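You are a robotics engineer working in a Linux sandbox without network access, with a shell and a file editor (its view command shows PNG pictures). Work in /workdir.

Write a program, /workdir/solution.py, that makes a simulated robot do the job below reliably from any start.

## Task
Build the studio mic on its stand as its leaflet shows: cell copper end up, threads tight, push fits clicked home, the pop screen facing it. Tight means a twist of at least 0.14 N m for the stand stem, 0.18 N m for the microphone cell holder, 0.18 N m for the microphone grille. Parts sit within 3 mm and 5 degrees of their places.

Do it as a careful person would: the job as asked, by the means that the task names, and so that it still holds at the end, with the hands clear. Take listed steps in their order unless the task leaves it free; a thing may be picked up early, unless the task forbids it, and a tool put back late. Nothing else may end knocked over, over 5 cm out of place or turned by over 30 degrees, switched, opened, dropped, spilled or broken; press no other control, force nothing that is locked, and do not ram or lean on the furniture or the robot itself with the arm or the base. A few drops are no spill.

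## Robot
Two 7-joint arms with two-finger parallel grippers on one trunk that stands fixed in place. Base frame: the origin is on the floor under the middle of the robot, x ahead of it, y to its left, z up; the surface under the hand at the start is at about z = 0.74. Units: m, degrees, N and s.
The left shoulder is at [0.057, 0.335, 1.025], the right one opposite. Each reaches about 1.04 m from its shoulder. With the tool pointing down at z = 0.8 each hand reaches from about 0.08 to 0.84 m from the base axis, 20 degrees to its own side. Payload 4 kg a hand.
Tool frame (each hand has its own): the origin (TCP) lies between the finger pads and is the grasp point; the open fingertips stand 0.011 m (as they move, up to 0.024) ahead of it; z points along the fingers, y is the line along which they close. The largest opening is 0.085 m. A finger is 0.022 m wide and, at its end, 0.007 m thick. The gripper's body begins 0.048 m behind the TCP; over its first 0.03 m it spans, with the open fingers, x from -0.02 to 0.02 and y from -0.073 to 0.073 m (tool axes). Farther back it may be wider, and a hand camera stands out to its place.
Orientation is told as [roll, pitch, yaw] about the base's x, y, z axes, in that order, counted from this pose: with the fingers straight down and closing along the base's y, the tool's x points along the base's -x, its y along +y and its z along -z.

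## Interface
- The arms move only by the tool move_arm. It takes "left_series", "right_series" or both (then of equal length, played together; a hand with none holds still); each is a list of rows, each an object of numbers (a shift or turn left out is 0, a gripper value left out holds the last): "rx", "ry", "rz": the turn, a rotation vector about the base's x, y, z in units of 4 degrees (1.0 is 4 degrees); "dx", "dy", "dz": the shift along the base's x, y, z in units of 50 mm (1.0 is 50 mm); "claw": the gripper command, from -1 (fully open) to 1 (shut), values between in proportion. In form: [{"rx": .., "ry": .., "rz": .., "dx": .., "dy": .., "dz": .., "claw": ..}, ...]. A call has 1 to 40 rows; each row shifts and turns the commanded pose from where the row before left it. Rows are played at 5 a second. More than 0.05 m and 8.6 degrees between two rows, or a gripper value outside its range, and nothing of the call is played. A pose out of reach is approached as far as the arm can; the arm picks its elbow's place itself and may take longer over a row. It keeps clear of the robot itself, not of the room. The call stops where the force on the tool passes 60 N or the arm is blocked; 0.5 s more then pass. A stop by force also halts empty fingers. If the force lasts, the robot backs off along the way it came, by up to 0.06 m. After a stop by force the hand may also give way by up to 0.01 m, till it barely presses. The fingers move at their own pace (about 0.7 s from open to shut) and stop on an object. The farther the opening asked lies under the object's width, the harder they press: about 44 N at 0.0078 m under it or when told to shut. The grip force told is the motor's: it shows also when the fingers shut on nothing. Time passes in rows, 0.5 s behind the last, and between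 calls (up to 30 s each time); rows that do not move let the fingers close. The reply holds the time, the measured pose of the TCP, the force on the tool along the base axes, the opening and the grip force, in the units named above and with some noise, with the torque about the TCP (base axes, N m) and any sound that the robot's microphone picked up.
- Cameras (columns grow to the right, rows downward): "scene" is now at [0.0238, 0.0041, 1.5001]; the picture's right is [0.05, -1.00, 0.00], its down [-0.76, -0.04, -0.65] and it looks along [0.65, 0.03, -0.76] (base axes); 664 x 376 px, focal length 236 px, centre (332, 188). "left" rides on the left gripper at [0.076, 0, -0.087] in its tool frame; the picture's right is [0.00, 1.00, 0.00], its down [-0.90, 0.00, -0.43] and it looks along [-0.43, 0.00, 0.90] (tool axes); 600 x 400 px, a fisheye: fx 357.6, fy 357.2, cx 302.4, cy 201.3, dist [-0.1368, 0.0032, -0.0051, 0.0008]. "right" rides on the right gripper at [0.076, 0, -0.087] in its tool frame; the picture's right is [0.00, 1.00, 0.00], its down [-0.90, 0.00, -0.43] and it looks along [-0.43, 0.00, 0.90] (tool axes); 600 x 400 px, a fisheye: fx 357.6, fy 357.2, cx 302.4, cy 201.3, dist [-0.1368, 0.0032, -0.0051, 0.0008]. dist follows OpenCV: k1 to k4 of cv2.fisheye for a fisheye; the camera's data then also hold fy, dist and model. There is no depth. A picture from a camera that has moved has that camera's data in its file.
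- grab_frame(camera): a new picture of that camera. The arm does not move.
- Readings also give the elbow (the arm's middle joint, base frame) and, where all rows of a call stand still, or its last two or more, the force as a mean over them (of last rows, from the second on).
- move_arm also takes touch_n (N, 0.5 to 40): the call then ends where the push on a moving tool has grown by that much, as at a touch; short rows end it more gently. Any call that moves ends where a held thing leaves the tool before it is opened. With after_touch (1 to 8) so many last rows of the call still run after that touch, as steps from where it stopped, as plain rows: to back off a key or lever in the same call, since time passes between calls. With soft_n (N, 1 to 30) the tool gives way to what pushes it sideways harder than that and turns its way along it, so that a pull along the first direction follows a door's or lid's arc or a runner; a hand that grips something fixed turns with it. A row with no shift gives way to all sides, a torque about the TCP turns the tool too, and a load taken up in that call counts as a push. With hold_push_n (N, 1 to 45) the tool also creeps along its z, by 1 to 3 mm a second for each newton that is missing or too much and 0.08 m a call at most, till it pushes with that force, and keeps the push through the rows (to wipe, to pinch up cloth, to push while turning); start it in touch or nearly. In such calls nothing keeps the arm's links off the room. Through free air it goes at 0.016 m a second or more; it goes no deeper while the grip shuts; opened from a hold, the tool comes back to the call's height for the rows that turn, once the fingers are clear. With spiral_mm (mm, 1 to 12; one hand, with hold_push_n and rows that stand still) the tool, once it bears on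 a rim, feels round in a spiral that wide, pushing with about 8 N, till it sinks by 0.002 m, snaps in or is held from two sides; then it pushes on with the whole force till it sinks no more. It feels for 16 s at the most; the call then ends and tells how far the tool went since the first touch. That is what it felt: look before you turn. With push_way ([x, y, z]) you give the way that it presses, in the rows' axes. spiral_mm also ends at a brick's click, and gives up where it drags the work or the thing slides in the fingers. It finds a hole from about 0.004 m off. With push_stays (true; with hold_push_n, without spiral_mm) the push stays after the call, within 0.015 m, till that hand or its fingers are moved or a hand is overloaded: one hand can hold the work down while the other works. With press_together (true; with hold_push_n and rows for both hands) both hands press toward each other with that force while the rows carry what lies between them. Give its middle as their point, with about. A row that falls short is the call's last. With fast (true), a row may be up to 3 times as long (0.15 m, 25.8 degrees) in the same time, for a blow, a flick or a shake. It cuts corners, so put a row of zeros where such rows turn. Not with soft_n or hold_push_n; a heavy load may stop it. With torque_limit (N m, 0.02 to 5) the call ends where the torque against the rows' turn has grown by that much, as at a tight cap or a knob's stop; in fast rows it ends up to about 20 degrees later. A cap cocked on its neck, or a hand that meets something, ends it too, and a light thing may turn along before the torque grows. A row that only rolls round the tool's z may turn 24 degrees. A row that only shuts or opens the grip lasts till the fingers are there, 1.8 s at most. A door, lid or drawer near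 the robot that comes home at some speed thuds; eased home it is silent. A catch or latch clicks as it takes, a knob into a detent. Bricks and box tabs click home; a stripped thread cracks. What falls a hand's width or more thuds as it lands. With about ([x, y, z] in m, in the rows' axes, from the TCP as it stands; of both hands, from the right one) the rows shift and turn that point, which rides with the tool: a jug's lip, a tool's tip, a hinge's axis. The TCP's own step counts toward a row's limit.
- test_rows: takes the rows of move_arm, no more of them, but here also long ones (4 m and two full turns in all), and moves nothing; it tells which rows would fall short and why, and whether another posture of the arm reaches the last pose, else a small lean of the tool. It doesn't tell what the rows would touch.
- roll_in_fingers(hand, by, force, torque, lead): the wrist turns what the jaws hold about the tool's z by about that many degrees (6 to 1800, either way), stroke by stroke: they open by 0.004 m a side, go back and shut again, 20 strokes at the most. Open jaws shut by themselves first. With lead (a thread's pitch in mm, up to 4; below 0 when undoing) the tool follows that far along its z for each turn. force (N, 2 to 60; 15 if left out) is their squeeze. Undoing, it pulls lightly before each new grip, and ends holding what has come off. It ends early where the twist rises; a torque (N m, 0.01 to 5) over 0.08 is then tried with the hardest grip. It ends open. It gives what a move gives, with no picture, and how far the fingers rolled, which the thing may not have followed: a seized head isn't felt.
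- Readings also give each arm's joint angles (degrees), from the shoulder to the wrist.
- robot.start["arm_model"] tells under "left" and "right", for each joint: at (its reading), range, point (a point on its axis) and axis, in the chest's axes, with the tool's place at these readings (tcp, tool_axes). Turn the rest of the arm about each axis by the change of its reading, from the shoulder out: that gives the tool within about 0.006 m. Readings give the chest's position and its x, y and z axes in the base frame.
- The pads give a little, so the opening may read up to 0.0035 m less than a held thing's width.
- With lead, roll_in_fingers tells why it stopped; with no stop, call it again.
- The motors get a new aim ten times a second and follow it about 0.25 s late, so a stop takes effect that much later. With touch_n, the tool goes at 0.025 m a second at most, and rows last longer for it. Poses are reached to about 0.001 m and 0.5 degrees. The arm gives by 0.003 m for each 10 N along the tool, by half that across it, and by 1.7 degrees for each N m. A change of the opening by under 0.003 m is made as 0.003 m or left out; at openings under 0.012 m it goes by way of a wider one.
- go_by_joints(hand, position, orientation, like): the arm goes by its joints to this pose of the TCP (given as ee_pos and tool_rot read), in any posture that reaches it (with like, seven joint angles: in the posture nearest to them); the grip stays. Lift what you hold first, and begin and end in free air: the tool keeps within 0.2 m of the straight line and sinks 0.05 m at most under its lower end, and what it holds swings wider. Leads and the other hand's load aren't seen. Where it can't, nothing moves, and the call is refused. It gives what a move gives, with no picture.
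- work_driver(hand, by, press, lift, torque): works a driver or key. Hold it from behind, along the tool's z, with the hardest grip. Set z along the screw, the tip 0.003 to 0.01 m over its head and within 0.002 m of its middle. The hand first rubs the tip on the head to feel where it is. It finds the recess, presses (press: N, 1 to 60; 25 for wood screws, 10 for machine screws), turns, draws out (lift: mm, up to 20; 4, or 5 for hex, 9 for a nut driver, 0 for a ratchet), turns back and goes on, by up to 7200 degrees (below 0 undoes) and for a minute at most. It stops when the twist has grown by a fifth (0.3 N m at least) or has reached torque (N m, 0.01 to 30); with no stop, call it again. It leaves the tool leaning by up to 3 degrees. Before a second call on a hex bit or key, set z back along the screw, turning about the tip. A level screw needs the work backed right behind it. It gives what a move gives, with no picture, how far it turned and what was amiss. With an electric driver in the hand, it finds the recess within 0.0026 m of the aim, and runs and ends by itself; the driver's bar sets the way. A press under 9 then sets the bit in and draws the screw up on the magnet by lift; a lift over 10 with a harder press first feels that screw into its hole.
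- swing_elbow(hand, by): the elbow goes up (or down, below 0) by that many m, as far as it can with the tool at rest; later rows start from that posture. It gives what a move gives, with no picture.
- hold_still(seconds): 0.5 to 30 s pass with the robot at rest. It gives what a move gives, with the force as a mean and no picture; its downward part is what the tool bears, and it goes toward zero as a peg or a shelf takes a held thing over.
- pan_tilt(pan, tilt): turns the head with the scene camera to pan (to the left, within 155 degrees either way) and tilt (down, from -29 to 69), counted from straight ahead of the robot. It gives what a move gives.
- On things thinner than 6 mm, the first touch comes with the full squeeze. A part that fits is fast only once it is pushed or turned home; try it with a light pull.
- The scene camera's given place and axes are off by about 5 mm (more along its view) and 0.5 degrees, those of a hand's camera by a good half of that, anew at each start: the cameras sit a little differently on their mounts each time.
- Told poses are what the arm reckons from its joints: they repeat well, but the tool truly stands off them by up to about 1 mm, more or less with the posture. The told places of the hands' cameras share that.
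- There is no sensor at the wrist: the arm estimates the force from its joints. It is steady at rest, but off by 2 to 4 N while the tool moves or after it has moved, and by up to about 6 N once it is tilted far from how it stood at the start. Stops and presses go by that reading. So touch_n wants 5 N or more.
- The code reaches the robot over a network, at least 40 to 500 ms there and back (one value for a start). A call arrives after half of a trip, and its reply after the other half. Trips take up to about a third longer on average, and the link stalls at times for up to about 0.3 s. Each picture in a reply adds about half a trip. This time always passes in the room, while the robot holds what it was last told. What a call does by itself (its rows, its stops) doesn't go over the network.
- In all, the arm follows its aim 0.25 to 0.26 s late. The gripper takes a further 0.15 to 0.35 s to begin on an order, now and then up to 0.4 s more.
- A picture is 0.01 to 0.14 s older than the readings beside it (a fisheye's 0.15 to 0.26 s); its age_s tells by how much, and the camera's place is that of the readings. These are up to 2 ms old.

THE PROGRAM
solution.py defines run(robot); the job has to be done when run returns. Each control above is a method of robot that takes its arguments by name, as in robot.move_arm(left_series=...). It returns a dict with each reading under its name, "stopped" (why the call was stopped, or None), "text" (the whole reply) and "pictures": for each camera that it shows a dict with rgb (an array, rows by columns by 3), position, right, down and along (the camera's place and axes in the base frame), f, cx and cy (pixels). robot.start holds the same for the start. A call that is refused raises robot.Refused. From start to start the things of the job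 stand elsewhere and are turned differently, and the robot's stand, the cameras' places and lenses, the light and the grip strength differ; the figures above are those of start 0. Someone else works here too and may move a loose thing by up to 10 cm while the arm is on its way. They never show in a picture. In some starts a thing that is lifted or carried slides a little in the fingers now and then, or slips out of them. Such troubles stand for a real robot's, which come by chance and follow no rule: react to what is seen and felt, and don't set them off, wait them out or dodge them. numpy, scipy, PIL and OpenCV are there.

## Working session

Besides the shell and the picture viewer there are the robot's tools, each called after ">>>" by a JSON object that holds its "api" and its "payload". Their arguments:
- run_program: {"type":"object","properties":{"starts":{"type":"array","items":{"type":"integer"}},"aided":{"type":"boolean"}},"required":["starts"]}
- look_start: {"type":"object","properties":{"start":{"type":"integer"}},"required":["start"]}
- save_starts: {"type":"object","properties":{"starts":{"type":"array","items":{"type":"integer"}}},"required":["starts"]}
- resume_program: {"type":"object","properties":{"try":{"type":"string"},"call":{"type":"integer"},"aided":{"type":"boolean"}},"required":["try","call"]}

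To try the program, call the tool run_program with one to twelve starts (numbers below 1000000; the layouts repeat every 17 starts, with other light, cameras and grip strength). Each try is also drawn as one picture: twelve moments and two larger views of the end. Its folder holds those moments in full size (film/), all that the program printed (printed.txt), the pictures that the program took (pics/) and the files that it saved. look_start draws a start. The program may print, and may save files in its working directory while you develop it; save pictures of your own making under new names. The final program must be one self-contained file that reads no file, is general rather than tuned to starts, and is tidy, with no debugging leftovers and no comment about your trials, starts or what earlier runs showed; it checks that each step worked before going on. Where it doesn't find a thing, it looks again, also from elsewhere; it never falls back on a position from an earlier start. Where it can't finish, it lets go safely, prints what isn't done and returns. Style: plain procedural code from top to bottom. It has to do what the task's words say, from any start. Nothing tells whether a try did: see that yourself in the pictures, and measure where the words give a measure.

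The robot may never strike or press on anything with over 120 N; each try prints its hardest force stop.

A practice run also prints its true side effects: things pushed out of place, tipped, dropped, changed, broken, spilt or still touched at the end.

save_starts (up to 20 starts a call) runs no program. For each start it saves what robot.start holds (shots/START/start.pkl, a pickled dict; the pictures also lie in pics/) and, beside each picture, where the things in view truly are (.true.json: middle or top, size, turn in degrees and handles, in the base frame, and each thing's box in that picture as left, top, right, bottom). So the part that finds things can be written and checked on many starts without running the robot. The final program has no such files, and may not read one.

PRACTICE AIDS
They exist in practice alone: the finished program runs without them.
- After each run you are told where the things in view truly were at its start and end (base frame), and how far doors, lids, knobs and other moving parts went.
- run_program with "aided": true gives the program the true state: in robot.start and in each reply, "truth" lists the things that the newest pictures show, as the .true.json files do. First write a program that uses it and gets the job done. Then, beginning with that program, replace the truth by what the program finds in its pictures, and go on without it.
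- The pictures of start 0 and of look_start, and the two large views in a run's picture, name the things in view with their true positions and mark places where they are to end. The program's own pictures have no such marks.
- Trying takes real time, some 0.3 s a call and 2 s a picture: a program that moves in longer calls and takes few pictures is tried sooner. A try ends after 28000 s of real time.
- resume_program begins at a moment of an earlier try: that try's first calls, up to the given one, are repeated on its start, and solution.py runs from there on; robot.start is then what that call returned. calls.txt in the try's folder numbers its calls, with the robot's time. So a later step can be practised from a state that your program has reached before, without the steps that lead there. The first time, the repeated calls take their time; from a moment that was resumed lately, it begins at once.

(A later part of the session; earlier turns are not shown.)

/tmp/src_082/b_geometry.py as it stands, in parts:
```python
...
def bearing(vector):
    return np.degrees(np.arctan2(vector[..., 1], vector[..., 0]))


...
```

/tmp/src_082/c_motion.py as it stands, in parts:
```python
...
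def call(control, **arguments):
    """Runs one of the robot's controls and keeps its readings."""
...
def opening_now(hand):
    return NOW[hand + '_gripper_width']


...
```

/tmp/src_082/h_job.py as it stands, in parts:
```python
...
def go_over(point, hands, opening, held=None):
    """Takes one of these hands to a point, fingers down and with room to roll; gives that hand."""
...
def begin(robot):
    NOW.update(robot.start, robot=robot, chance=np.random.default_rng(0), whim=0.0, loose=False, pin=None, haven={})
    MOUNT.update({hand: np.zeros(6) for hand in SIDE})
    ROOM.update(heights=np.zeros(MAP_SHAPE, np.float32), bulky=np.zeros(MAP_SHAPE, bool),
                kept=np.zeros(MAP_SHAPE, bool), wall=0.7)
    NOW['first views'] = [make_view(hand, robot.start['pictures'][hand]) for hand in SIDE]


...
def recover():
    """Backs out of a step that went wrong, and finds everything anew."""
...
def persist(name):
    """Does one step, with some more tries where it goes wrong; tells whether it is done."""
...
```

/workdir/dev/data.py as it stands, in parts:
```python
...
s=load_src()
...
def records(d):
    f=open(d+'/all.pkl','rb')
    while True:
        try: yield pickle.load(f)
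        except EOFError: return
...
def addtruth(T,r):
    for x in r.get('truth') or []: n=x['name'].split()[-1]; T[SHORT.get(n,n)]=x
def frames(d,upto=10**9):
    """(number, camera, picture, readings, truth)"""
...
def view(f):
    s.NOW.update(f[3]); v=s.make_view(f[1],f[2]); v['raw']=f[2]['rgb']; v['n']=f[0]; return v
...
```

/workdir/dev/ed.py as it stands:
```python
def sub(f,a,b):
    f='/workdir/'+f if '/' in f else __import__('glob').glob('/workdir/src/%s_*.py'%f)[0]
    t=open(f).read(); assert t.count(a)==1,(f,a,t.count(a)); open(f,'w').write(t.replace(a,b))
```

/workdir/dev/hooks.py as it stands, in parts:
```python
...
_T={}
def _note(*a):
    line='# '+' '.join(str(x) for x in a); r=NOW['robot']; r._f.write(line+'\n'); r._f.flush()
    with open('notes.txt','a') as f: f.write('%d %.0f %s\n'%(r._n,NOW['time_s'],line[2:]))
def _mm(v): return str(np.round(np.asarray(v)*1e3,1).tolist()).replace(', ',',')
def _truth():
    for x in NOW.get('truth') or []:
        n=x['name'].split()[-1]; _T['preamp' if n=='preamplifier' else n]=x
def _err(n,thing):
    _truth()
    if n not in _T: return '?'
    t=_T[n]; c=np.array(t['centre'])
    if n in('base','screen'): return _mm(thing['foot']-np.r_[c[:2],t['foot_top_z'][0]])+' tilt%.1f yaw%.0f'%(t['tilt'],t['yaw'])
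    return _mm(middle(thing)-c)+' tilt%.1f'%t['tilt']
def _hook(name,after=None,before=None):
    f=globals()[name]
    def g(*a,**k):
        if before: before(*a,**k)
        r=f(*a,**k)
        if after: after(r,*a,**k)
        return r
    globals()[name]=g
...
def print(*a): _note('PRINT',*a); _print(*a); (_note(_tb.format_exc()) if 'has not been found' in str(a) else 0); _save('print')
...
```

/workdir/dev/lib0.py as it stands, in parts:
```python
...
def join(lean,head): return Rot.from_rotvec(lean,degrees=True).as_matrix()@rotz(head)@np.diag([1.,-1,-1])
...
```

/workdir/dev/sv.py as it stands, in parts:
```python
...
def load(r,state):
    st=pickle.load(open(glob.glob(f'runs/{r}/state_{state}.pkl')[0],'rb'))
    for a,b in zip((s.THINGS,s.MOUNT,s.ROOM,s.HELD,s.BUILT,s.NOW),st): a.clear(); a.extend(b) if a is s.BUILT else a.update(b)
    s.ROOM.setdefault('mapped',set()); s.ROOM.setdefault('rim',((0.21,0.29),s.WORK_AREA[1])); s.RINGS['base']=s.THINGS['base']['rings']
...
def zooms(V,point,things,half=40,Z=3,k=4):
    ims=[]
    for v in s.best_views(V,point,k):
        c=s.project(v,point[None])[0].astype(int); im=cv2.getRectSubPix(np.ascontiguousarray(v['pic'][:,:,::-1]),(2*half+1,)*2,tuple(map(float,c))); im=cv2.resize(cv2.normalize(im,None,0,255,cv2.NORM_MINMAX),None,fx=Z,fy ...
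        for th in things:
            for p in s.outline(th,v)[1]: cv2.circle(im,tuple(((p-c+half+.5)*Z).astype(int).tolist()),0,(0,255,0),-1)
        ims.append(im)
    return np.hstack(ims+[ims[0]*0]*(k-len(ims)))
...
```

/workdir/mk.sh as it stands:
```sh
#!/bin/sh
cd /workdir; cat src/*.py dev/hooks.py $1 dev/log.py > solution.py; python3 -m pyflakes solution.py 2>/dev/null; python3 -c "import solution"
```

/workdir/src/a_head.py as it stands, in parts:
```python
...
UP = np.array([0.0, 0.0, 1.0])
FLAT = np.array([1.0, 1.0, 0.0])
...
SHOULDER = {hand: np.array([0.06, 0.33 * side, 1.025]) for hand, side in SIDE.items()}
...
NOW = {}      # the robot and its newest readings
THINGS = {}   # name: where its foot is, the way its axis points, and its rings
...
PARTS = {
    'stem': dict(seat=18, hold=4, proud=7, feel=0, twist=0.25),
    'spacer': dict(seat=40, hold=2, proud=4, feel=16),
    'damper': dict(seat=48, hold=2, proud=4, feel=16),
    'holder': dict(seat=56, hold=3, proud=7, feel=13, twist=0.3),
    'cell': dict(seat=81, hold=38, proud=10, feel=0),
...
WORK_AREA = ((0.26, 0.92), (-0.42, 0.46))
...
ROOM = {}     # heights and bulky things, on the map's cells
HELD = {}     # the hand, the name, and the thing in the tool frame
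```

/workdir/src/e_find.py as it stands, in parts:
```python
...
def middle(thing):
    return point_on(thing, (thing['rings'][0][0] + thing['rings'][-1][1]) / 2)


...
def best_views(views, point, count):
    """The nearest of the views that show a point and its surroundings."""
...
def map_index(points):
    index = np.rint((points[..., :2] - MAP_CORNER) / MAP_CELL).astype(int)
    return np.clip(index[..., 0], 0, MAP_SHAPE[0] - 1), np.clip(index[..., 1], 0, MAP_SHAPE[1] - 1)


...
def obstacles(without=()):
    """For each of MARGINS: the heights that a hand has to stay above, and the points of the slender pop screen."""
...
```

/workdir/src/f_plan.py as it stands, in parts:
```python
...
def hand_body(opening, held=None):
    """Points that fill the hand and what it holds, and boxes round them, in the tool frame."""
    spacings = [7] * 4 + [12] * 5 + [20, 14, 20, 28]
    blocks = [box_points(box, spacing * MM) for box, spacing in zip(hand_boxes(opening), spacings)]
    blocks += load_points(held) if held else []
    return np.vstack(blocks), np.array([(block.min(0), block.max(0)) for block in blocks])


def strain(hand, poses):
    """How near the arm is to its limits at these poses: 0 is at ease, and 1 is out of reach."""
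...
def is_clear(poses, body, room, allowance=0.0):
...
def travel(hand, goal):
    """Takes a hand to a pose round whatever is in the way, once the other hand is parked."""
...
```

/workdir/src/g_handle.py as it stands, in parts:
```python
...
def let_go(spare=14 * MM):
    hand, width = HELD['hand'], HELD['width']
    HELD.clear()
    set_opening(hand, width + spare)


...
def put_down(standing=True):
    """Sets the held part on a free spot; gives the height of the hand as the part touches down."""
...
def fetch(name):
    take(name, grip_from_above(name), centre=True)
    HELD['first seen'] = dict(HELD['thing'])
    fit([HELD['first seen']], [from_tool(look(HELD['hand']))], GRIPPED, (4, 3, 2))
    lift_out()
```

View /workdir/v/a.png

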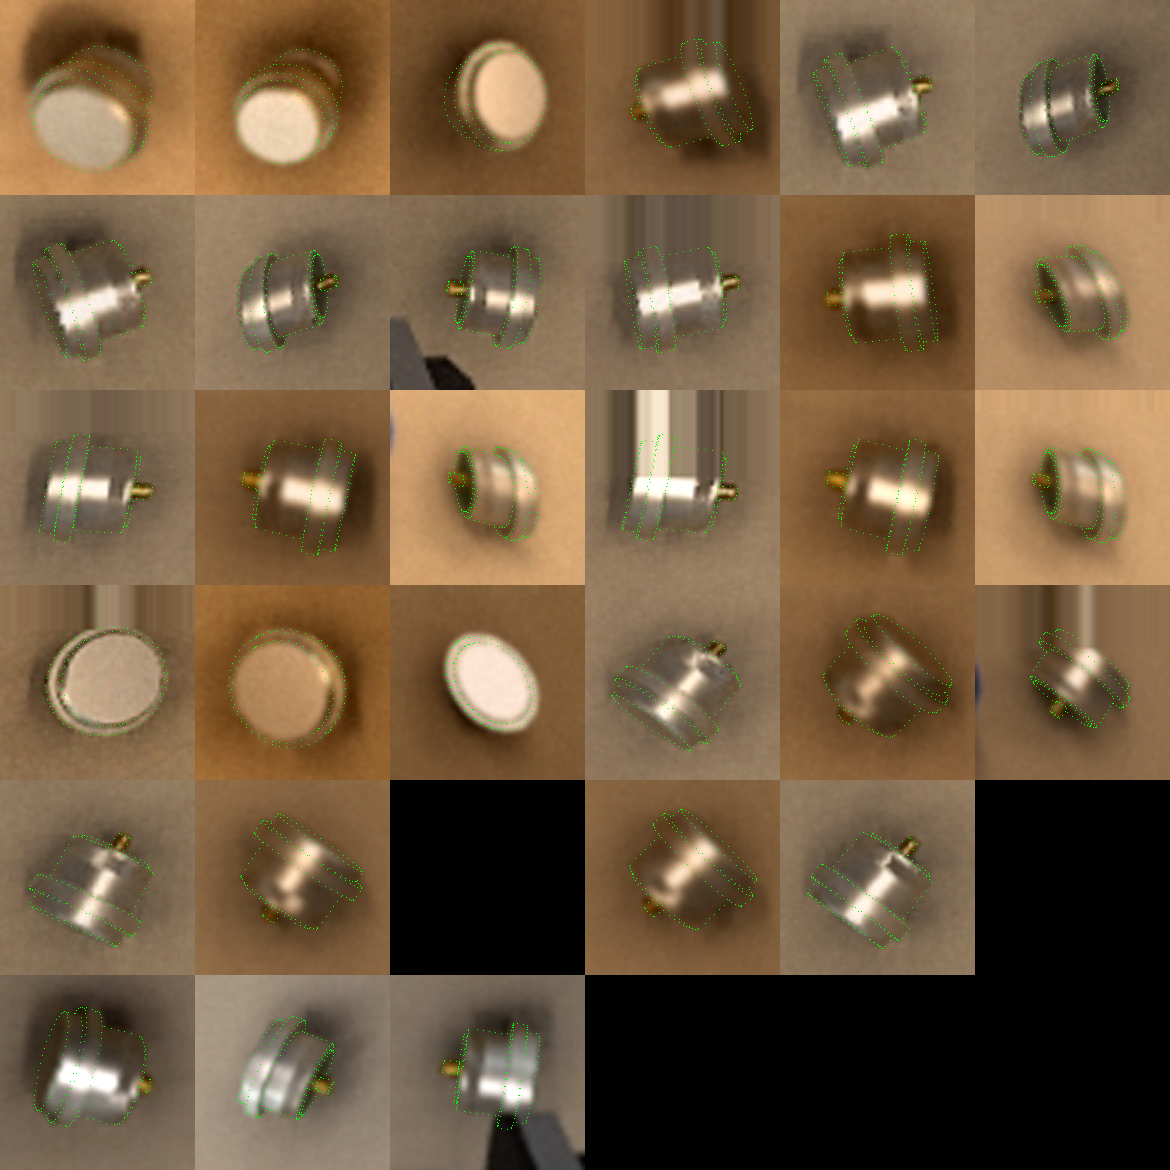

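```bash
cd /workdir; cat > /tmp/d0.py <<'E'

DROP=['preamp']*6
_hook('inspect',lambda r,n,*a:_note('inspect',n,bool(r),*(['%.2f'%THINGS[n]['likeness'],'slope %.0f'%np.degrees(np.arcsin(THINGS[n]['axis'][2])),_err(n,THINGS[n])] if r else [])))
TRIES=8
def build(name):
    fetch(name); go_over(THINGS['base']['foot']*FLAT+UP*.95,[HELD['hand']],opening_now(HELD['hand']),HELD['thing'])
def run(robot):
    begin(robot); rng=np.random.default_rng(int(robot.start['left_ee_pos'][0]*1e4)+SEED)
    persist('survey'); persist('base')
    for name in DROP:
        if not HELD and not persist(name): return
        if HELD['name']!=name:
            put_down()
            if not persist(name): return
        hand=HELD['hand']
        for _ in range(20):
            p=np.r_[rng.uniform(.38,.58),rng.uniform(-.15,.2),rng.uniform(.85,.97)]
            pose=np.r_[p,rng.uniform(-25,25,2),bearing(p-SHOULDER[hand])]
            if strain(hand,pose[None])[0]<.8 and is_clear(pose[None],hand_body(.06,HELD['thing']),obstacles()[0]): break
        travel(hand,pose); let_go(.004); call('hold_still',seconds=2); _truth(); _note('DROP',name,_mm(_T[name]['centre']),_T[name]['tilt'])
        try: recover()
        except Exception as e: print('first recover',repr(e))
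        if not persist(name): return
SEED=0
E
./mk.sh /tmp/d0.py
```

```text
(no output)
```

>>> {"api": "run_program", "payload": {"starts": [173,181], "aided": true}}

```text
start 173: the program ran to its end; ended at 2023 s after 1134 calls; force stops 0; side effects: mc preamp is still touched; mc preamp was dropped, not set down; picture: runs/083_start173/film.png
truly, at the start (base frame, m): microphone stand base middle [0.667, 0.016, 0.755], turned -75.0 degrees; brass spacer middle [0.416, 0.175, 0.744], turned 70.0 degrees; orange rubber damper middle [0.541, -0.035, 0.744], turned -160.0 degrees; copper-topped cell middle [0.427, 0.087, 0.765], turned 103.0 degrees; red trim ring middle [0.375, 0.095, 0.744], turned 0.0 degrees; yellow foam liner middle [0.66, -0.223, 0.754], turned 71.0 degrees; stand stem middle [0.639, -0.126, 0.753], turned -149.0 degrees; microphone cell holder middle [0.533, 0.122, 0.761], turned -170.0 degrees; blue microphone sleeve middle [0.427, 0.02, 0.761], turned 169.0 degrees; microphone preamplifier middle [0.523, 0.266, 0.759], turned -170.0 degrees; microphone capsule middle [0.544, -0.136, 0.751], turned 172.0 degrees; microphone grille middle [0.574, -0.231, 0.763], turned -32.0 degrees; pop screen middle [0.643, 0.26, 0.855], turned -89.0 degrees; brass thumb nut middle [0.595, -0.463, 0.895], turned -90.0 degrees
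truly, at the end (base frame, m): microphone stand base middle [0.614, 0.007, 0.755], turned -75.0 degrees; brass spacer middle [0.416, 0.175, 0.744], turned 70.0 degrees; orange rubber damper middle [0.443, -0.101, 0.744], turned -158.0 degrees; copper-topped cell middle [0.427, 0.087, 0.765], turned 103.0 degrees; red trim ring middle [0.375, 0.095, 0.744], turned 0.0 degrees; yellow foam liner middle [0.66, -0.223, 0.754], turned 71.0 degrees; stand stem middle [0.639, -0.126, 0.753], turned -149.0 degrees; microphone cell holder middle [0.439, 0.473, 0.758], turned -83.0 degrees; blue microphone sleeve middle [0.434, 0.034, 0.761], turned 1.0 degrees; microphone preamplifier middle [0.615, 0.009, 0.932], turned 32.0 degrees; microphone capsule middle [0.544, -0.143, 0.751], turned 177.0 degrees; microphone grille middle [0.574, -0.231, 0.763], turned -32.0 degrees; pop screen middle [0.643, 0.26, 0.855], turned -89.0 degrees; microphone leaflet middle [0.873, 0.063, 0.873], turned -90.0 degrees; peg board middle [0.644, 0.235, 0.754], turned -89.0 degrees; orange tray middle [0.677, -0.35, 0.754], turned -90.0 degrees
preamp: it slipped out of the fingers
preamp: it slipped out of the fingers

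start 181: the program ran to its end; ended at 1979 s after 1160 calls; force stops 0; side effects: mc preamp is still touched; mc preamp was dropped, not set down; picture: runs/083_start181/film.png
truly, at the start (base frame, m): microphone stand base middle [0.628, -0.008, 0.755], turned -83.0 degrees; brass spacer middle [0.484, 0.108, 0.744], turned 118.0 degrees; orange rubber damper middle [0.404, 0.008, 0.744], turned 67.0 degrees; copper-topped cell middle [0.757, 0.184, 0.765], turned -91.0 degrees; red trim ring middle [0.51, -0.122, 0.744], turned 118.0 degrees; yellow foam liner middle [0.738, 0.078, 0.754], turned 83.0 degrees; stand stem middle [0.658, -0.151, 0.753], turned 114.0 degrees; microphone cell holder middle [0.505, -0.017, 0.761], turned 7.0 degrees; blue microphone sleeve middle [0.577, 0.121, 0.761], turned -114.0 degrees; microphone preamplifier middle [0.465, 0.191, 0.759], turned -161.0 degrees; microphone capsule middle [0.712, -0.214, 0.751], turned -51.0 degrees; microphone grille middle [0.563, -0.288, 0.763], turned 11.0 degrees; pop screen middle [0.707, 0.205, 0.855], turned -90.0 degrees; peg board middle [0.707, 0.18, 0.754], turned -90.0 degrees; brass thumb nut middle [0.595, -0.463, 0.895], turned -90.0 degrees
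truly, at the end (base frame, m): microphone stand base middle [0.605, -0.009, 0.755], turned -84.0 degrees; brass spacer middle [0.484, 0.108, 0.744], turned 118.0 degrees; orange rubber damper middle [0.404, 0.008, 0.744], turned 67.0 degrees; copper-topped cell middle [0.757, 0.184, 0.765], turned -91.0 degrees; red trim ring middle [0.489, -0.18, 0.744], turned 105.0 degrees; yellow foam liner middle [0.738, 0.078, 0.754], turned 83.0 degrees; stand stem middle [0.658, -0.151, 0.753], turned 114.0 degrees; microphone cell holder middle [0.398, -0.174, 0.77], turned -107.0 degrees; blue microphone sleeve middle [0.577, 0.121, 0.761], turned -114.0 degrees; microphone preamplifier middle [0.605, -0.01, 0.934], turned 130.0 degrees; microphone capsule middle [0.712, -0.214, 0.751], turned -51.0 degrees; microphone grille middle [0.563, -0.288, 0.763], turned 11.0 degrees; pop screen middle [0.707, 0.205, 0.855], turned -90.0 degrees; microphone leaflet middle [0.876, 0.02, 0.873], turned -90.0 degrees; peg board middle [0.707, 0.18, 0.754], turned -90.0 degrees; brass thumb nut middle [0.595, -0.463, 0.895], turned -90.0 degrees
base: the fingers did not get hold of the holder
preamp: it slipped out of the fingers
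preamp: it slipped out of the fingers
```

```bash
cd /workdir; for r in 083_start173 083_start181; do egrep "PRINT|DROP|inspect|take|put|missing|False" runs/$r/notes.txt | sed 's/^\([0-9]*\) [0-9]* */\1 /; s/preamp//' | cut -c1-80 | tr '\n' ';'; echo; echo; done
```

```text
47 survey missing ['fallen disc'];47 take damper right [0.0, -0.0, 30.0] c1.9;73 put (True,) 0.7650;73 take base left [-0.0, 0.0, -30.0] c2.2;89 take  left [0.0, -0.0, -0.0] c1.9;119 DROP  [388.0,220.0,759.0] 0;188 inspect  True 0.73 slope 90 [0.2,1.0,-0.5] tilt0.0;188 survey missing ['fallen disc'];188 take  left [5.0, 14.0, -20.0] c1.8;207 put (True,) 0.7808;207 take  left [0.0, -0.0, -50.0] c1.8;231 DROP  [312.0,-191.0,758.0] 105;300 inspect  True 0.65 slope -14 [0.4,-0.4,0.7] tilt105.0;300 inspect holder True 0.56 slope -14 [-212.6,7.4,-0.5] tilt104.0;300 survey missing ['fallen disc'];300 take  right [14.0, 47.0, -17.0] c1.3;333 put (True,) 0.7671;333 take  right [0.0, -0.0, 20.0] c2.3;366 DROP  [514.0,68.0,759.0] 0;413 inspect holder False;413 survey missing ['holder', 'fallen disc'];413 take  left [0.0, -0.0, -30.0] c1.7;443 DROP  [495.0,-8.0,758.0] 105;514 inspect  True 0.63 slope -14 [0.2,0.5,0.7] tilt105.0;514 inspect holder False;514 survey missing ['holder', 'fallen disc'];514 take  right [23.0, 15.0, 76.0] c6.1;548 put (False,) 0.7774;570 inspect  True 0.65 slope -14 [1.0,0.0,0.7] tilt105.0;570 take  right [38.0, 31.0, -50.0] c1.7;586 PRINT : it slipped out of the fingers;634 inspect holder True 0.62 slope -14 [-224.3,-5.5,-0.5] tilt104.0;634 survey missing ['fallen disc'];634 take  right [41.0, 10.0, -83.0] c3.1;665 put (False,) 0.7760;684 inspect  True 0.60 slope -14 [1.0,-0.2,0.7] tilt105.0;684 take  right [32.0, 37.0, -41.0] c1.7;700 PRINT : it slipped out of the fingers;775 inspect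  True 0.61 slope -14 [0.0,1.1,0.7] tilt105.0;775 inspect holder False;775 inspect holder True 0.64 slope -0 [-227.7,-0.6,3.0] tilt104.0;775 survey missing ['fallen disc'];775 take  right [-33.0, -36.0, 137.0] c4.1;807 hold  False 0.75 [-12.7,0.8,21.6] [2.2,-2.0,1.7] tilt1.0;815 put (True,) 0.7671;815 take  right [0.0, -0.0, -0.0] c2.7;848 DROP  [622.0,-88.0,758.0] 105;921 inspect  True 0.66 slope -17 [1.0,-0.4,2.6] tilt105.0;921 survey missing ['fallen disc'];921 take  right [-31.0, -42.0, 144.0] c5.6;957 put (True,) 0.7674;957 take  right [0.0, -0.0, 20.0] c2.4;987 DROP  [559.0,-100.0,758.0] 105;1057 inspect  True 0.65 slope -14 [0.3,1.0,0.7] tilt105.0;1077 inspect holder False;1077 inspect holder True 0.61 slope 0 [-228.1,-5.2,3.0] tilt104.0;1077 survey missing ['fallen disc'];1077 take  left [14.0, -51.0, -140.0] c4.7;1108 put (True,) 0.7655;1108 take  right [0.0, -0.0, 20.0] c3.2;

47 survey missing ['fallen disc'];47 take holder right [-4.0, 35.0, 7.0] c3.0;64 PRINT base: the fingers did not get hold of the holder;112 survey missing ['fallen disc'];112 take holder left [-51.0, -14.0, 81.0] c4.6;143 put (True,) 0.7614;143 take base left [0.0, 0.0, -40.0] c2.2;163 take  left [0.0, -0.0, -20.0] c2.2;192 DROP  [459.0,228.0,758.0] 105;260 inspect  True 0.65 slope -14 [0.1,-0.9,0.7] tilt105.0;260 survey missing ['fallen disc'];260 take  left [42.0, 27.0, -69.0] c3.0;276 PRINT : it slipped out of the fingers;351 inspect  True 0.63 slope -14 [-0.4,-0.7,0.7] tilt105.0;351 survey missing ['fallen disc'];351 take  left [8.0, 12.0, -34.0] c1.8;374 put (False,) 0.7755;397 inspect  True 0.66 slope -14 [0.2,-0.7,0.7] tilt105.0;397 take  right [-5.0, 52.0, -19.0] c3.9;429 put (True,) 0.7638;429 take  right [0.0, -0.0, 60.0] c2.6;458 DROP  [523.0,-214.0,758.0] 105;534 inspect  True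 0.65 slope -14 [-0.2,-0.8,0.7] tilt105.0;534 survey missing ['fallen disc'];534 take  right [-43.0, 24.0, 61.0] c2.5;563 put (True,) 0.7662;563 take  left [0.0, -0.0, -50.0] c1.8;595 DROP  [488.0,-113.0,758.0] 105;669 inspect  True 0.62 slope -14 [0.1,-0.5,0.7] tilt105.0;669 survey missing ['fallen disc'];669 take  left [-44.0, 39.0, -132.0] c7.4;706 put (True,) 0.7672;706 take  right [0.0, -0.0, 30.0] c1.8;741 DROP  [393.0,129.0,758.0] 105;813 inspect  True 0.59 slope -14 [0.4,-1.4,0.7] tilt105.0;813 survey missing ['fallen disc'];813 take  left [2.0, 14.0, -6.0] c1.5;823 PRINT : it slipped out of the fingers;891 inspect  True 0.66 slope -14 [-0.4,-0.6,0.7] tilt105.0;891 survey missing ['fallen disc'];891 take  left [-32.0, 37.0, 40.0] c1.6;921 put (True,) 0.7640;921 take  right [0.0, -0.0, 40.0] c1.8;952 DROP  [533.0,-156.0,758.0] 105;1027 inspect  True 0.64 slope -14 [-0.1,-1.1,0.7] tilt105.0;1027 survey missing ['fallen disc'];1027 take  right [-50.0, 2.0, 100.0] c3.3;1055 put (True,) 0.7648;1055 take  right [0.0, -0.0, 30.0] c1.8;1089 DROP  [434.0,-138.0,759.0] 0;1137 survey missing ['fallen disc'];1137 take  left [0.0, 0.0, -120.0] c2.2;
```

```bash
cd /workdir; f(){ awk -v a=$2 -v b=$3 '$1>=a&&$1<=b' runs/$1/log.txt | sed 's/ q\[[^]]*\] ey[-0-9.]*//' | cut -c1-260; echo; }; f 083_start173 581 586; f 083_start173 696 700; f 083_start181 272 276; f 083_start181 819 823
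```

```text
581 1011.6 move_arm right=1 p[0.3624,-0.062,0.768] r[0.4,-49.1,128.1] F[-1.2,0.9,3.2] Mz-0.02 w0.0601 | 
582 1012.5 move_arm right=1 p[0.3627,-0.0608,0.7694] r[0.3,-49.1,128.2] F[-0.8,0.8,2.0] Mz-0.07 w0.0601 | 
583 1013.3 move_arm right=1 p[0.3629,-0.0607,0.7686] r[0.3,-49.1,128.2] F[-0.9,1.0,2.3] Mz0.05 w0.0601 | 
584 1014.2 move_arm right=1 p[0.3621,-0.0608,0.7684] r[0.3,-49.1,128.2] F[-1.0,1.4,2.5] Mz0.03 w0.0601 | 
585 1016.4 move_arm right=1 p[0.3624,-0.061,0.7685] r[0.3,-49.1,128.2] F[-0.7,1.2,2.7] Mz-0.01 w0.0416 | 
586 1017.6 move_arm right=3 p[0.362,-0.0616,0.8485] r[0.1,-48.9,128.6] F[-1.2,-1.3,0.7] Mz-0.26 w0.0 | stopped in row 3 (right hand): the held thing left the tool

696 1223.0 move_arm right=1 p[0.3582,-0.0671,0.7687] r[0.3,-48.9,140.5] F[-1.9,1.3,3.2] Mz-0.02 w0.0601 | 
697 1223.9 move_arm right=1 p[0.3569,-0.066,0.7685] r[0.3,-48.9,140.5] F[-1.2,0.6,2.9] Mz-0.04 w0.0601 | 
698 1224.7 move_arm right=1 p[0.357,-0.0672,0.7684] r[0.3,-48.9,140.5] F[-1.2,0.5,2.7] Mz-0.01 w0.0601 | 
699 1226.5 move_arm right=1 p[0.357,-0.0673,0.7686] r[0.3,-48.9,140.5] F[-1.1,0.5,2.6] Mz-0.01 w0.042 | 
700 1227.8 move_arm right=3 p[0.3571,-0.0665,0.8492] r[0.6,-48.9,140.6] F[-1.4,1.1,1.1] Mz0.01 w0.0309 | stopped in row 3 (right hand): the held thing left the tool

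272 493.4 move_arm left=1 p[0.4642,0.2208,0.7701] r[14.5,-48.5,103.7] F[-1.5,-1.5,0.9] Mz-0.18 w0.0601 | 
273 494.3 move_arm left=1 p[0.4632,0.2196,0.77] r[14.5,-48.5,103.7] F[0.1,-1.8,0.4] Mz-0.07 w0.0601 | 
274 495.2 move_arm left=1 p[0.4645,0.2205,0.7713] r[14.4,-48.5,103.8] F[-1.4,-2.4,0.2] Mz-0.27 w0.0601 | 
275 497.2 move_arm left=1 p[0.4644,0.2203,0.7714] r[14.5,-48.5,103.7] F[-1.9,-2.3,3.0] Mz-0.26 w0.042 | 
276 498.5 move_arm left=3 p[0.4641,0.2201,0.8519] r[14.4,-47.9,103.6] F[-2.6,-0.9,0.3] Mz-0.3 w0.0148 | stopped in row 3 (left hand): the held thing left the tool

819 1416.4 move_arm left=1 p[0.3946,0.1281,0.8525] r[-0.4,-14.0,173.9] F[-1.1,0.7,1.3] Mz0.05 w0.0603 | 
820 1420.3 move_arm left=16 touch_n=10 p[0.3948,0.1276,0.7747] r[0.2,-14.1,174.2] F[0.2,0.8,0.3] Mz0.02 w0.0603 | 
821 1421.2 move_arm left=1 p[0.3943,0.1279,0.7738] r[0.2,-14.1,174.2] F[0.1,0.3,1.7] Mz0.05 w0.0603 | 
822 1423.5 move_arm left=1 p[0.3941,0.1279,0.7727] r[0.2,-14.0,174.2] F[-1.4,0.2,1.0] Mz0.05 w0.042 | 
823 1424.8 move_arm left=3 p[0.3939,0.1283,0.8538] r[-0.2,-13.6,174.4] F[0.8,-0.6,-0.3] Mz-0.04 w0.0304 | stopped in row 3 (left hand): the held thing left the tool
```

```bash
cd /workdir; cat > /tmp/c5.py <<'E'
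import sys; sys.path.insert(0,'dev')
from sv import *
r='083_start173'; load(r,'print_700'); h=s.THINGS['holder']; print(s.middle(h),h['axis'],s.ROOM['rim'],s.ROOM['wall'])
T={};last=None
for n,name,kw,rd,p in records('runs/'+r):
    addtruth(T,rd)
    if 'holder' in T and T['holder']['centre']!=last: last=T['holder']['centre']; print(n,last,end='; ')
V=[view(f) for f in frames('runs/'+r,634) if f[0]>590]
for v in V: v['pic']=v['raw']
cv2.imwrite('v/a.png',np.vstack([zooms(V,s.middle(h),[h],70,2,5),zooms(V,np.array(last),[],70,2,5)]))
E
python3 /tmp/c5.py | cut -c1-900
```

```text
[0.21 0.47 0.76] [-0.9  -0.37 -0.24] ((np.float64(0.21000000000000005), 0.29000000000000004), (-0.42, 0.46)) 0.49250000000000005
1 [0.533, 0.122, 0.761]; 230 [0.484, 0.328, 0.761]; 231 [0.439, 0.473, 0.758]; Traceback (most recent call last):
  File "/tmp/c5.py", line 10, in <module>
    cv2.imwrite('v/a.png',np.vstack([zooms(V,s.middle(h),[h],70,2,5),zooms(V,np.array(last),[],70,2,5)]))
                                                                     ~~~~~^^^^^^^^^^^^^^^^^^^^^^^^^^^^
  File "/workdir/dev/sv.py", line 27, in zooms
    return np.hstack(ims+[ims[0]*0]*(k-len(ims)))
                          ~~~^^^
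IndexError: list index out of range
```

View /workdir/v/a.png

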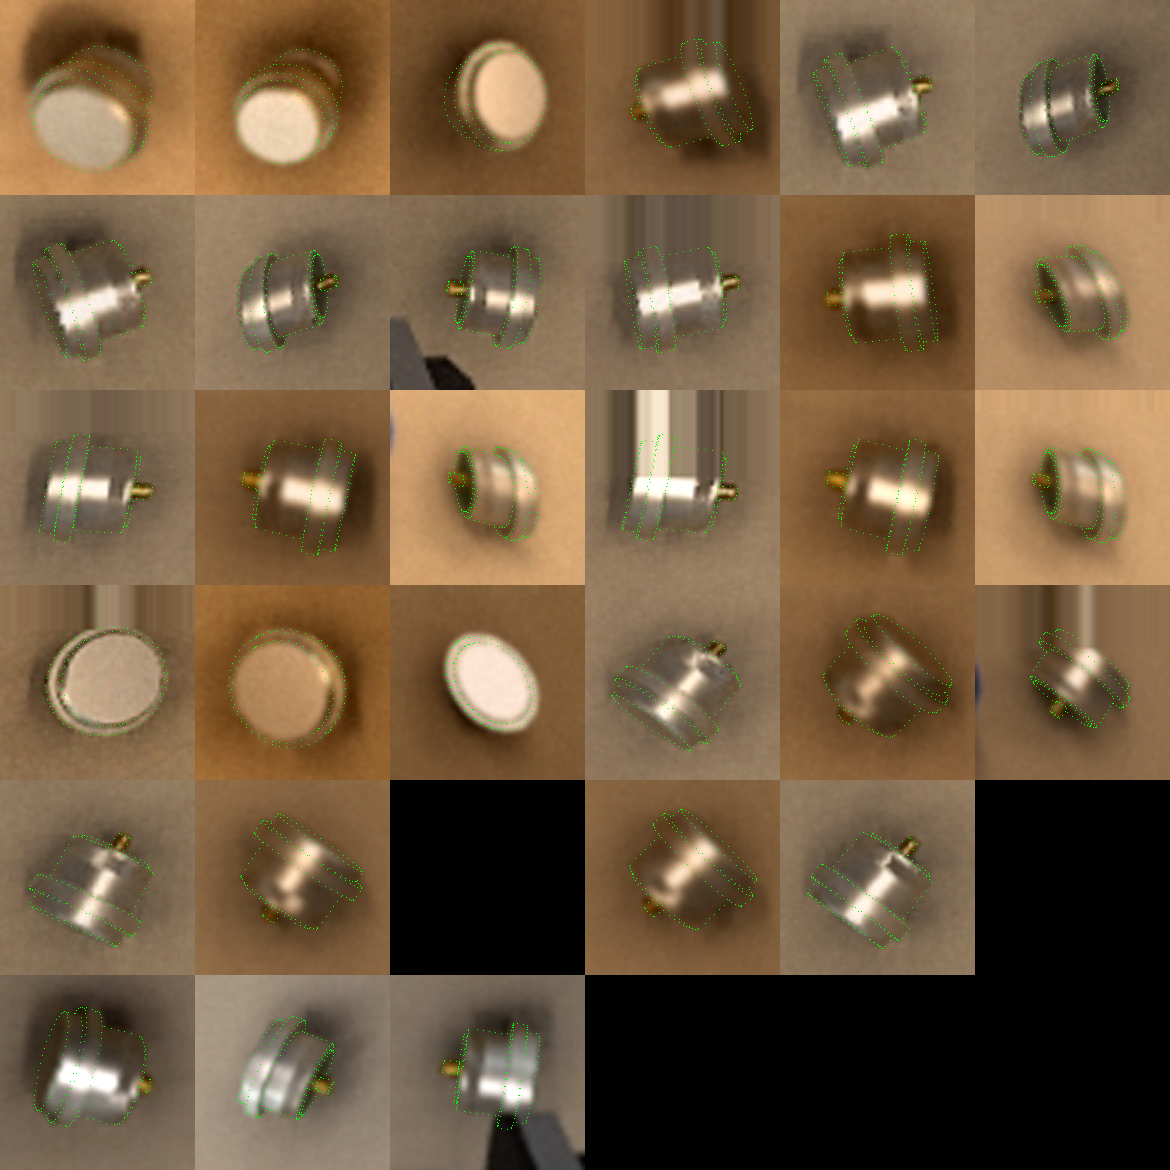

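```bash
cd /workdir; cat > /tmp/c6.py <<'E'
import sys; sys.path.insert(0,'dev')
from sv import *
r='083_start173'; load(r,'print_700')
V=[view(f) for f in frames('runs/'+r,634) if f[0]>590]
print(len(V)); ys=np.arange(.5,-.56,-.04)
print('   ',' '.join('%3d'%round(y*100) for y in ys))
for x in np.arange(.9,.19,-.04):
    print('%3d'%round(x*100),' '.join('%3s'%('#' if s.ROOM['bulky'][s.map_index(np.array([x,y]))] else len(s.best_views(V,np.array([x,y,.76]),9))) for y in ys))
E
python3 /tmp/c6.py
```

```text
10
     50  46  42  38  34  30  26  22  18  14  10   6   2  -2  -6 -10 -14 -18 -22 -26 -30 -34 -38 -42 -46 -50 -54
 90   #   2   2   2   2   2   #   #   #   #   #   #   #   #   #   #   #   7   5   4   4   4   #   #   #   #   #
 86   #   2   2   2   2   2   #   #   #   #   #   #   #   #   #   #   #   8   6   5   4   3   #   #   #   #   #
 82   #   2   3   3   3   2   #   #   #   #   #   #   #   #   #   #   #   7   6   5   4   3   #   #   #   #   #
 78   #   2   3   3   3   3   #   #   #   #   #   #   #   #   #   #   8   6   6   4   4   3   2   #   #   #   #
 74   #   3   3   3   3   3   3   5   6   6   7   7   7   8   7   6   5   6   5   4   4   #   #   2   2   2   2
 70   #   3   3   3   3   3   3   5   5   5   5   7   8   7   6   6   5   6   5   4   3   #   #   2   #   #   #
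 66   #   3   3   3   3   3   3   4   5   5   6   8   8   8   7   7   5   7   5   4   2   #   #   2   #   #   #
 62   #   2   3   3   4   3   4   4   6   6   6   7   7   7   7   6   6   7   6   4   1   #   #   2   #   #   #
 58   #   1   3   3   4   3   4   4   6   5   6   8   8   7   8   6   6   6   5   4   2   2   1   1   #   #   #
 54   #   1   3   4   4   4   4   4   6   5   5   5   7   6   9   6   5   6   4   3   3   2   1   1   0   0   0
 50   #   0   0   3   3   4   5   5   7   6   5   5   6   5   7   5   5   6   3   3   3   3   1   0   0   0   0
 46   #   0   0   2   3   4   4   5   5   5   5   5   5   5   6   5   6   6   3   3   3   4   3   1   1   0   0
 42   #   0   0   2   4   4   4   5   5   5   5   4   5   5   7   6   6   5   4   3   3   3   3   1   1   0   0
 38   #   0   1   2   4   4   4   5   5   5   4   4   3   3   6   5   4   5   5   3   3   3   2   2   1   0   0
 34   #   1   1   2   4   4   5   5   5   4   4   5   4   5   5   4   4   4   5   5   3   3   2   2   2   0   0
 30   #   1   1   2   4   4   4   4   5   4   4   6   5   5   5   4   4   4   4   5   3   3   2   2   2   1   0
 26   #   1   2   2   3   4   4   4   4   4   4   6   5   6   5   5   4   4   4   4   4   3   2   2   2   1   0
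 22   #   2   2   2   4   4   4   4   4   4   5   6   5   7   6   5   4   4   4   4   4   4   2   2   2   1   1
```

```bash
cd /workdir; PYTHONPATH=dev python3 - <<'E'
from ed import sub
sub('a',"# its foot; waist: the place for a slanted grip; proud: how far above the seat it may stop when\n# set on; feel: the opening at which the fingertips bear on its top; twist: N m for a thread.",
"# its foot; proud: how far above the seat it may stop when set on; feel: the opening at which\n# the fingertips bear on its top; twist: N m for a thread.")
sub('a',"hold=13, waist=16.5, proud","hold=13, proud")
sub('f',"""        if abs(slant) >= 35:
            height = min(height, PARTS[name].get('waist', 0.65 * thing['rings'][-1][1]))
""","""        if name == 'preamp' and abs(slant) >= 35:    # well beside its flange, or else squarely on that
            height = height + 1 if abs(slant) <= 90 else 11
        elif abs(slant) >= 35:
            height = min(height, 0.65 * thing['rings'][-1][1])
""")
sub('a',"""# For the left hand, and mirrored for the right one: x, y, lean and bearing.
VIEWPOINTS = ((0.46, 0.06, 0, -90), (0.64, 0.14, 0, -100), (0.7, 0.28, 15, -10), (0.62, 0.14, 0, 70),
              (0.47, 0.27, 0, 110))""","""# For the left hand, and mirrored for the right one: x, y, lean and bearing. The first shows the table's side.
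VIEWPOINTS = ((0.44, 0.25, 0, -90), (0.46, 0.06, 0, -90), (0.64, 0.14, 0, -100), (0.7, 0.28, 15, -10),
              (0.62, 0.14, 0, 70), (0.47, 0.27, 0, 110))""")
sub('g','''    """Views of the whole table, from other places each time."""''','''    """Views of the whole table; after a mishap from other places each time, and of its sides too."""''')
sub('g',"itertools.product(('right', 'left'), VIEWPOINTS):","itertools.product(('right', 'left'), VIEWPOINTS[not NOW['whim']:]):")
sub('e',"WORK_AREA[0][0] + 0.03), WORK_AREA[1]))","WORK_AREA[0][0] + 0.03), (-0.38, 0.38)))")
E
sed -i "s/^DROP=.*/DROP=['preamp']*5+['grille','capsule','cell']/; s/^SEED=0/SEED=1/; s/let_go(.004)/let_go(.006)/" /tmp/d0.py; ./mk.sh /tmp/d0.py
```

```text
(no output)
```

>>> {"api": "run_program", "payload": {"starts": [173,139], "aided": true}}

```text
start 173: the program ran to its end; ended at 2730 s after 1629 calls; force stops 0; side effects: mc cell is still touched; picture: runs/084_start173/film.png
truly, at the start (base frame, m): microphone stand base middle [0.667, 0.016, 0.755], turned -75.0 degrees; brass spacer middle [0.416, 0.175, 0.744], turned 70.0 degrees; orange rubber damper middle [0.541, -0.035, 0.744], turned -160.0 degrees; copper-topped cell middle [0.427, 0.087, 0.765], turned 103.0 degrees; red trim ring middle [0.375, 0.095, 0.744], turned 0.0 degrees; yellow foam liner middle [0.66, -0.223, 0.754], turned 71.0 degrees; stand stem middle [0.639, -0.126, 0.753], turned -149.0 degrees; microphone cell holder middle [0.533, 0.122, 0.761], turned -170.0 degrees; blue microphone sleeve middle [0.427, 0.02, 0.761], turned 169.0 degrees; microphone preamplifier middle [0.523, 0.266, 0.759], turned -170.0 degrees; microphone capsule middle [0.544, -0.136, 0.751],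 turned 172.0 degrees; microphone grille middle [0.574, -0.231, 0.763], turned -32.0 degrees; pop screen middle [0.643, 0.26, 0.855], turned -89.0 degrees; brass thumb nut middle [0.595, -0.463, 0.895], turned -90.0 degrees
truly, at the end (base frame, m): microphone stand base middle [0.615, 0.008, 0.755], turned -73.0 degrees; brass spacer middle [0.416, 0.175, 0.744], turned 70.0 degrees; orange rubber damper middle [0.448, -0.101, 0.744], turned -161.0 degrees; copper-topped cell middle [0.616, 0.009, 0.913], turned 77.0 degrees; red trim ring middle [0.375, 0.095, 0.744], turned 0.0 degrees; yellow foam liner middle [0.66, -0.223, 0.754], turned 71.0 degrees; stand stem middle [0.639, -0.126, 0.753], turned -149.0 degrees; microphone cell holder middle [0.533, 0.122, 0.761], turned -170.0 degrees; blue microphone sleeve middle [0.347, 0.032, 0.761], turned -9.0 degrees; microphone preamplifier middle [0.472, -0.006, 0.759], turned 6.0 degrees; microphone capsule middle [0.545, -0.1, 0.751], turned -14.0 degrees; microphone grille middle [0.448, -0.196, 0.763], turned 156.0 degrees; pop screen middle [0.643, 0.26, 0.855], turned -89.0 degrees; microphone leaflet middle [0.873, 0.063, 0.873], turned -90.0 degrees; peg board middle [0.644, 0.235, 0.754], turned -89.0 degrees; brass thumb nut middle [0.595, -0.463, 0.895], turned -90.0 degrees
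preamp: it slipped out of the fingers
preamp: the 'preamp' has not been found
preamp: the 'preamp' has not been found
preamp: the 'preamp' has not been found

start 139: the program ran to its end; ended at 3035 s after 1550 calls; force stops 0; side effects: mc cell is still touched; mc sleeve is still touched; mc preamp was dropped, not set down; picture: runs/084_start139/film.png
truly, at the start (base frame, m): microphone stand base middle [0.667, 0.015, 0.755], turned -76.0 degrees; brass spacer middle [0.416, 0.175, 0.744], turned 70.0 degrees; orange rubber damper middle [0.541, -0.035, 0.744], turned -160.0 degrees; copper-topped cell middle [0.427, 0.087, 0.765], turned 103.0 degrees; red trim ring middle [0.376, 0.095, 0.744], turned 0.0 degrees; yellow foam liner middle [0.66, -0.223, 0.754], turned 71.0 degrees; stand stem middle [0.639, -0.127, 0.753], turned -149.0 degrees; microphone cell holder middle [0.533, 0.122, 0.761], turned -170.0 degrees; blue microphone sleeve middle [0.427, 0.02, 0.761], turned 169.0 degrees; microphone preamplifier middle [0.523, 0.266, 0.759], turned -170.0 degrees; microphone capsule middle [0.544, -0.136, 0.751], turned 172.0 degrees; microphone grille middle [0.574, -0.232, 0.763], turned -32.0 degrees; pop screen middle [0.643, 0.259, 0.855], turned -89.0 degrees; peg board middle [0.644, 0.234, 0.754], turned -89.0 degrees; brass thumb nut middle [0.595, -0.463, 0.895], turned -90.0 degrees
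truly, at the end (base frame, m): microphone stand base middle [0.614, 0.006, 0.755], turned -74.0 degrees; brass spacer middle [0.414, 0.175, 0.744], turned 70.0 degrees; orange rubber damper middle [0.447, -0.098, 0.744], turned -163.0 degrees; copper-topped cell middle [0.615, 0.006, 0.912], turned -104.0 degrees; red trim ring middle [0.369, 0.086, 0.744], turned 0.0 degrees; yellow foam liner middle [0.66, -0.223, 0.754], turned 71.0 degrees; stand stem middle [0.639, -0.127, 0.753], turned -149.0 degrees; microphone cell holder middle [0.447, 0.022, 0.757], turned -162.0 degrees; blue microphone sleeve middle [0.179, 0.022, 0.749], turned 0.0 degrees; microphone preamplifier middle [0.349, -0.006, 0.759], turned -159.0 degrees; microphone capsule middle [0.547, -0.1, 0.751], turned -89.0 degrees; microphone grille middle [0.449, -0.197, 0.763], turned 131.0 degrees; pop screen middle [0.643, 0.259, 0.855], turned -89.0 degrees; microphone leaflet middle [0.873, 0.063, 0.873], turned -90.0 degrees; peg board middle [0.644, 0.234, 0.754], turned -89.0 degrees; brass thumb nut middle [0.595, -0.463, 0.895], turned -90.0 degrees
```

```bash
cd /workdir; for r in 084_start173 084_start139; do egrep "PRINT|DROP|inspect|take|put|missing|False" runs/$r/notes.txt | sed "s/^\([0-9]*\) [0-9]* */\1 /; s/preamp//; s/'fallen disc'//; s/survey missing/m/; s/\.0,/,/g" | cut -c1-70 | tr '\n' ';'; echo; echo; done
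```

```text
47 m [];47 take damper right [-0, -0, 30.0] c1.9;73 put (True,) 0.7643;73 take base left [-0, 0, -30.0] c2.2;91 take  left [0, -0, -0.0] c1.9;125 DROP  [551,70,759.0] 0;202 inspect  True 0.74 slope 90 [0.1,1.1,-0.5] tilt0.0;202 m [];202 take  left [0, -0, -60.0] c2.6;219 DROP  [398,-242,758.0] 105;294 inspect  True 0.60 slope -14 [-0.3,0.5,0.7] tilt105.0;294 m [];294 take  right [-47, 24, 38.0] c3.4;328 put (True,) 0.7753;328 take  right [0, -0, 40.0] c1.8;357 DROP  [452,78,757.0] 150;436 inspect  True 0.66 slope -90 [3.2,-5.2,4.3] tilt150.0;436 m [];436 take  right [42, 35, 130.0] c3.9;472 put (False,) 0.7809;496 inspect  True 0.61 slope -14 [0,-0.5,0.7] tilt105.0;496 take  right [10, 10, -46.0] c1.7;518 put (False,) 0.7766;537 inspect  True 0.62 slope -14 [0.2,-0.3,0.7] tilt105.0;537 take  right [13, 47, 164.0] c5.0;562 put (True,) 0.7796;562 take  right [0, -0, 40.0] c1.8;591 DROP  [479,-64,757.0] 150;669 inspect  True 0.60 slope -62 [0,1.7,0.6] tilt150.0;669 m [];669 take  right [23, 35, -33.0] c2.6;688 PRINT : it slipped out of the fingers;767 inspect  True 0.62 slope -14 [0.3,0.8,0.7] tilt105.0;767 m [];767 take  right [49, 5, -84.0] c2.2;792 hold  False 0.78 [-23.4,1.3,29.1] [2.7,-0.9,1.1] tilt1.0;799 put (True,) 0.7802;799 take  right [0, -0, 50.0] c1.8;832 DROP  [499,-63,758.0] 105;883 m ['', ];883 PRINT : the 'preamp' has not been found; take(name, grip_from_above(name), centre=True);973 inspect  False;973 m ['', ];973 PRINT : the 'preamp' has not been found; take(name, grip_from_above(name), centre=True);1025 m ['', ];1025 PRINT : the 'preamp' has not been found; take(name, grip_from_above(name), centre=True);1106 inspect  True 0.62 slope -14 [0.3,1.5,0.7] tilt105.0;1106 m [];1106 take  right [44, -22, -117.0] c4.8;1134 hold  False 0.74 [-23,0.8,27.4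] [2.9,-1.2,2.4] tilt1.0;1141 put (True,) 0.7775;1141 take  left [0, -0, -70.0] c2.0;1174 put () 0.7755;1174 take grille right [0, -0, 10.0] c1.8;1205 DROP grille [501,-54,761.0] 90;1257 m [];1257 take grille left [-12, 34, 36.0] c7.0;1284 put (True,) 0.7740;1284 take grille right [0, -0, 20.0] c2.8;1320 put () 0.7748;1320 take capsule right [0, -0, 20.0] c1.8;1344 DROP capsule [557,73,753.0] 90;1397 m [];1397 take capsule right [46, 5, -70.0] c4.8;1430 put (True,) 0.7658;1430 take capsule right [0, -0, 30.0] c1.8;1464 put () 0.7713;1464 take cell left [0, -0, -30.0] c1.7;1495 DROP cell [350,-42,747.0] 90;1548 m [];1548 take cell left [20, -1, -93.0] c2.4;1571 put (False,) 0.7673;1571 take cell right [-17, 30, 30.0] c4.2;1597 hold cell False 0.50 [-28.5,0.4,42.9] [0.2,-0,-7.0] tilt0.0;1604 put (True,) 0.7816;1604 take cell left [0, -0, -50.0] c1.7;

49 m [];49 take damper right [0, 0, 30.0] c1.9;75 put (True,) 0.7653;75 take base left [0, 0, -30.0] c2.2;90 take  left [0, -0, -0.0] c1.9;122 DROP  [534,49,757.0] 149;201 inspect  True 0.70 slope -62 [-0.5,-0.5,0.6] tilt149.0;201 m ['sleeve', ];201 take  left [11, -42, -175.0] c4.3;227 put (False,) 0.7745;250 inspect  True 0.59 slope -14 [-2.5,-0.9,0.7] tilt105.0;250 take  left [-23, 43, -152.0] c5.5;286 put (True,) 0.7766;286 take  right [0, -0, 40.0] c1.8;317 DROP  [422,205,763.0] 16;394 inspect  True 0.71 slope 74 [-0.8,-1,1.7] tilt16.0;417 inspect sleeve False;417 m ['sleeve', ];417 take  left [-31, 6, 81.0] c2.3;437 put (True,) 0.7816;437 take  left [0, -0, -50.0] c1.8;466 DROP  [511,-12,757.0] 149;544 inspect  True 0.72 slope -62 [-0.8,-0.1,0.6] tilt149.0;567 inspect sleeve False;567 m ['sleeve', ];567 take  right [-15, -24, -46.0] c5.3;595 put (False,) 0.7751;617 inspect  True 0.61 slope -14 [-0.1,0.4,0.7] tilt105.0;617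 take  right [35, 35, -45.0] c4.5;647 hold  False 0.82 [-22.2,0.7,28.1] [-1,2.4,1.2] tilt1.0;654 put (True,) 0.7767;654 take  right [0, -0, 20.0] c2.4;685 DROP  [347,-152,758.0] 105;763 inspect  True 0.62 slope -14 [-1.6,-0.8,0.7] tilt105.0;763 m ['sleeve', ];763 take  left [-41, 27, -123.0] c4.9;789 put (True,) 0.7786;789 take  left [0, -0, -60.0] c2.2;821 DROP  [533,90,758.0] 105;896 inspect  True 0.59 slope -14 [-1.7,-0.1,0.7] tilt105.0;896 m ['sleeve', ];896 take  left [2, 14, -7.0] c1.9;918 put (False,) 0.7765;942 inspect  True 0.61 slope -14 [-2.6,-0.5,0.7] tilt105.0;942 take  right [12, 48, -1.0] c2.2;975 hold  False 0.81 [-20.8,0.9,33.0] [-0.1,1.8,0.3] tilt2.0;982 put (True,) 0.7780;982 take  right [0, -0, 20.0] c2.4;1022 put () 0.7813;1022 take grille right [0, -0, 10.0] c1.8;1050 DROP grille [549,57,761.0] 90;1128 inspect sleeve False;1128 m ['sleeve', ];1128 take grille left [14, -37, -127.0] c4.4;1158 put (True,) 0.7732;1158 take grille right [0, -0, 20.0] c2.8;1191 put () 0.7791;1191 take capsule right [0, -0, 20.0] c1.8;1217 DROP capsule [387,119,752.0] 90;1270 m ['sleeve', ];1270 take capsule left [-16, 11, -35.0] c3.0;1294 put (False,) 0.7764;1294 take capsule right [1, 36, -18.0] c2.9;1320 hold capsule False 0.80 [-8.2,0.4,26.6] [0.4,-0.9,0.3] tilt0.0;1327 put (True,) 0.7625;1327 take capsule right [0, -0, 30.0] c1.8;1366 put () 0.7716;1366 take cell left [0, -0, -30.0] c1.7;1398 DROP cell [465,84,747.0] 90;1475 inspect sleeve False;1496 inspect cell True 0.64 slope 0 [-1.8,-0.8,0.0] tilt90.0;1496 m ['sleeve', ];1496 take cell left [23, -26, 41.0] c7.3;1527 put (True,) 0.7838;1527 take cell left [0, -0, -60.0] c1.8;
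```

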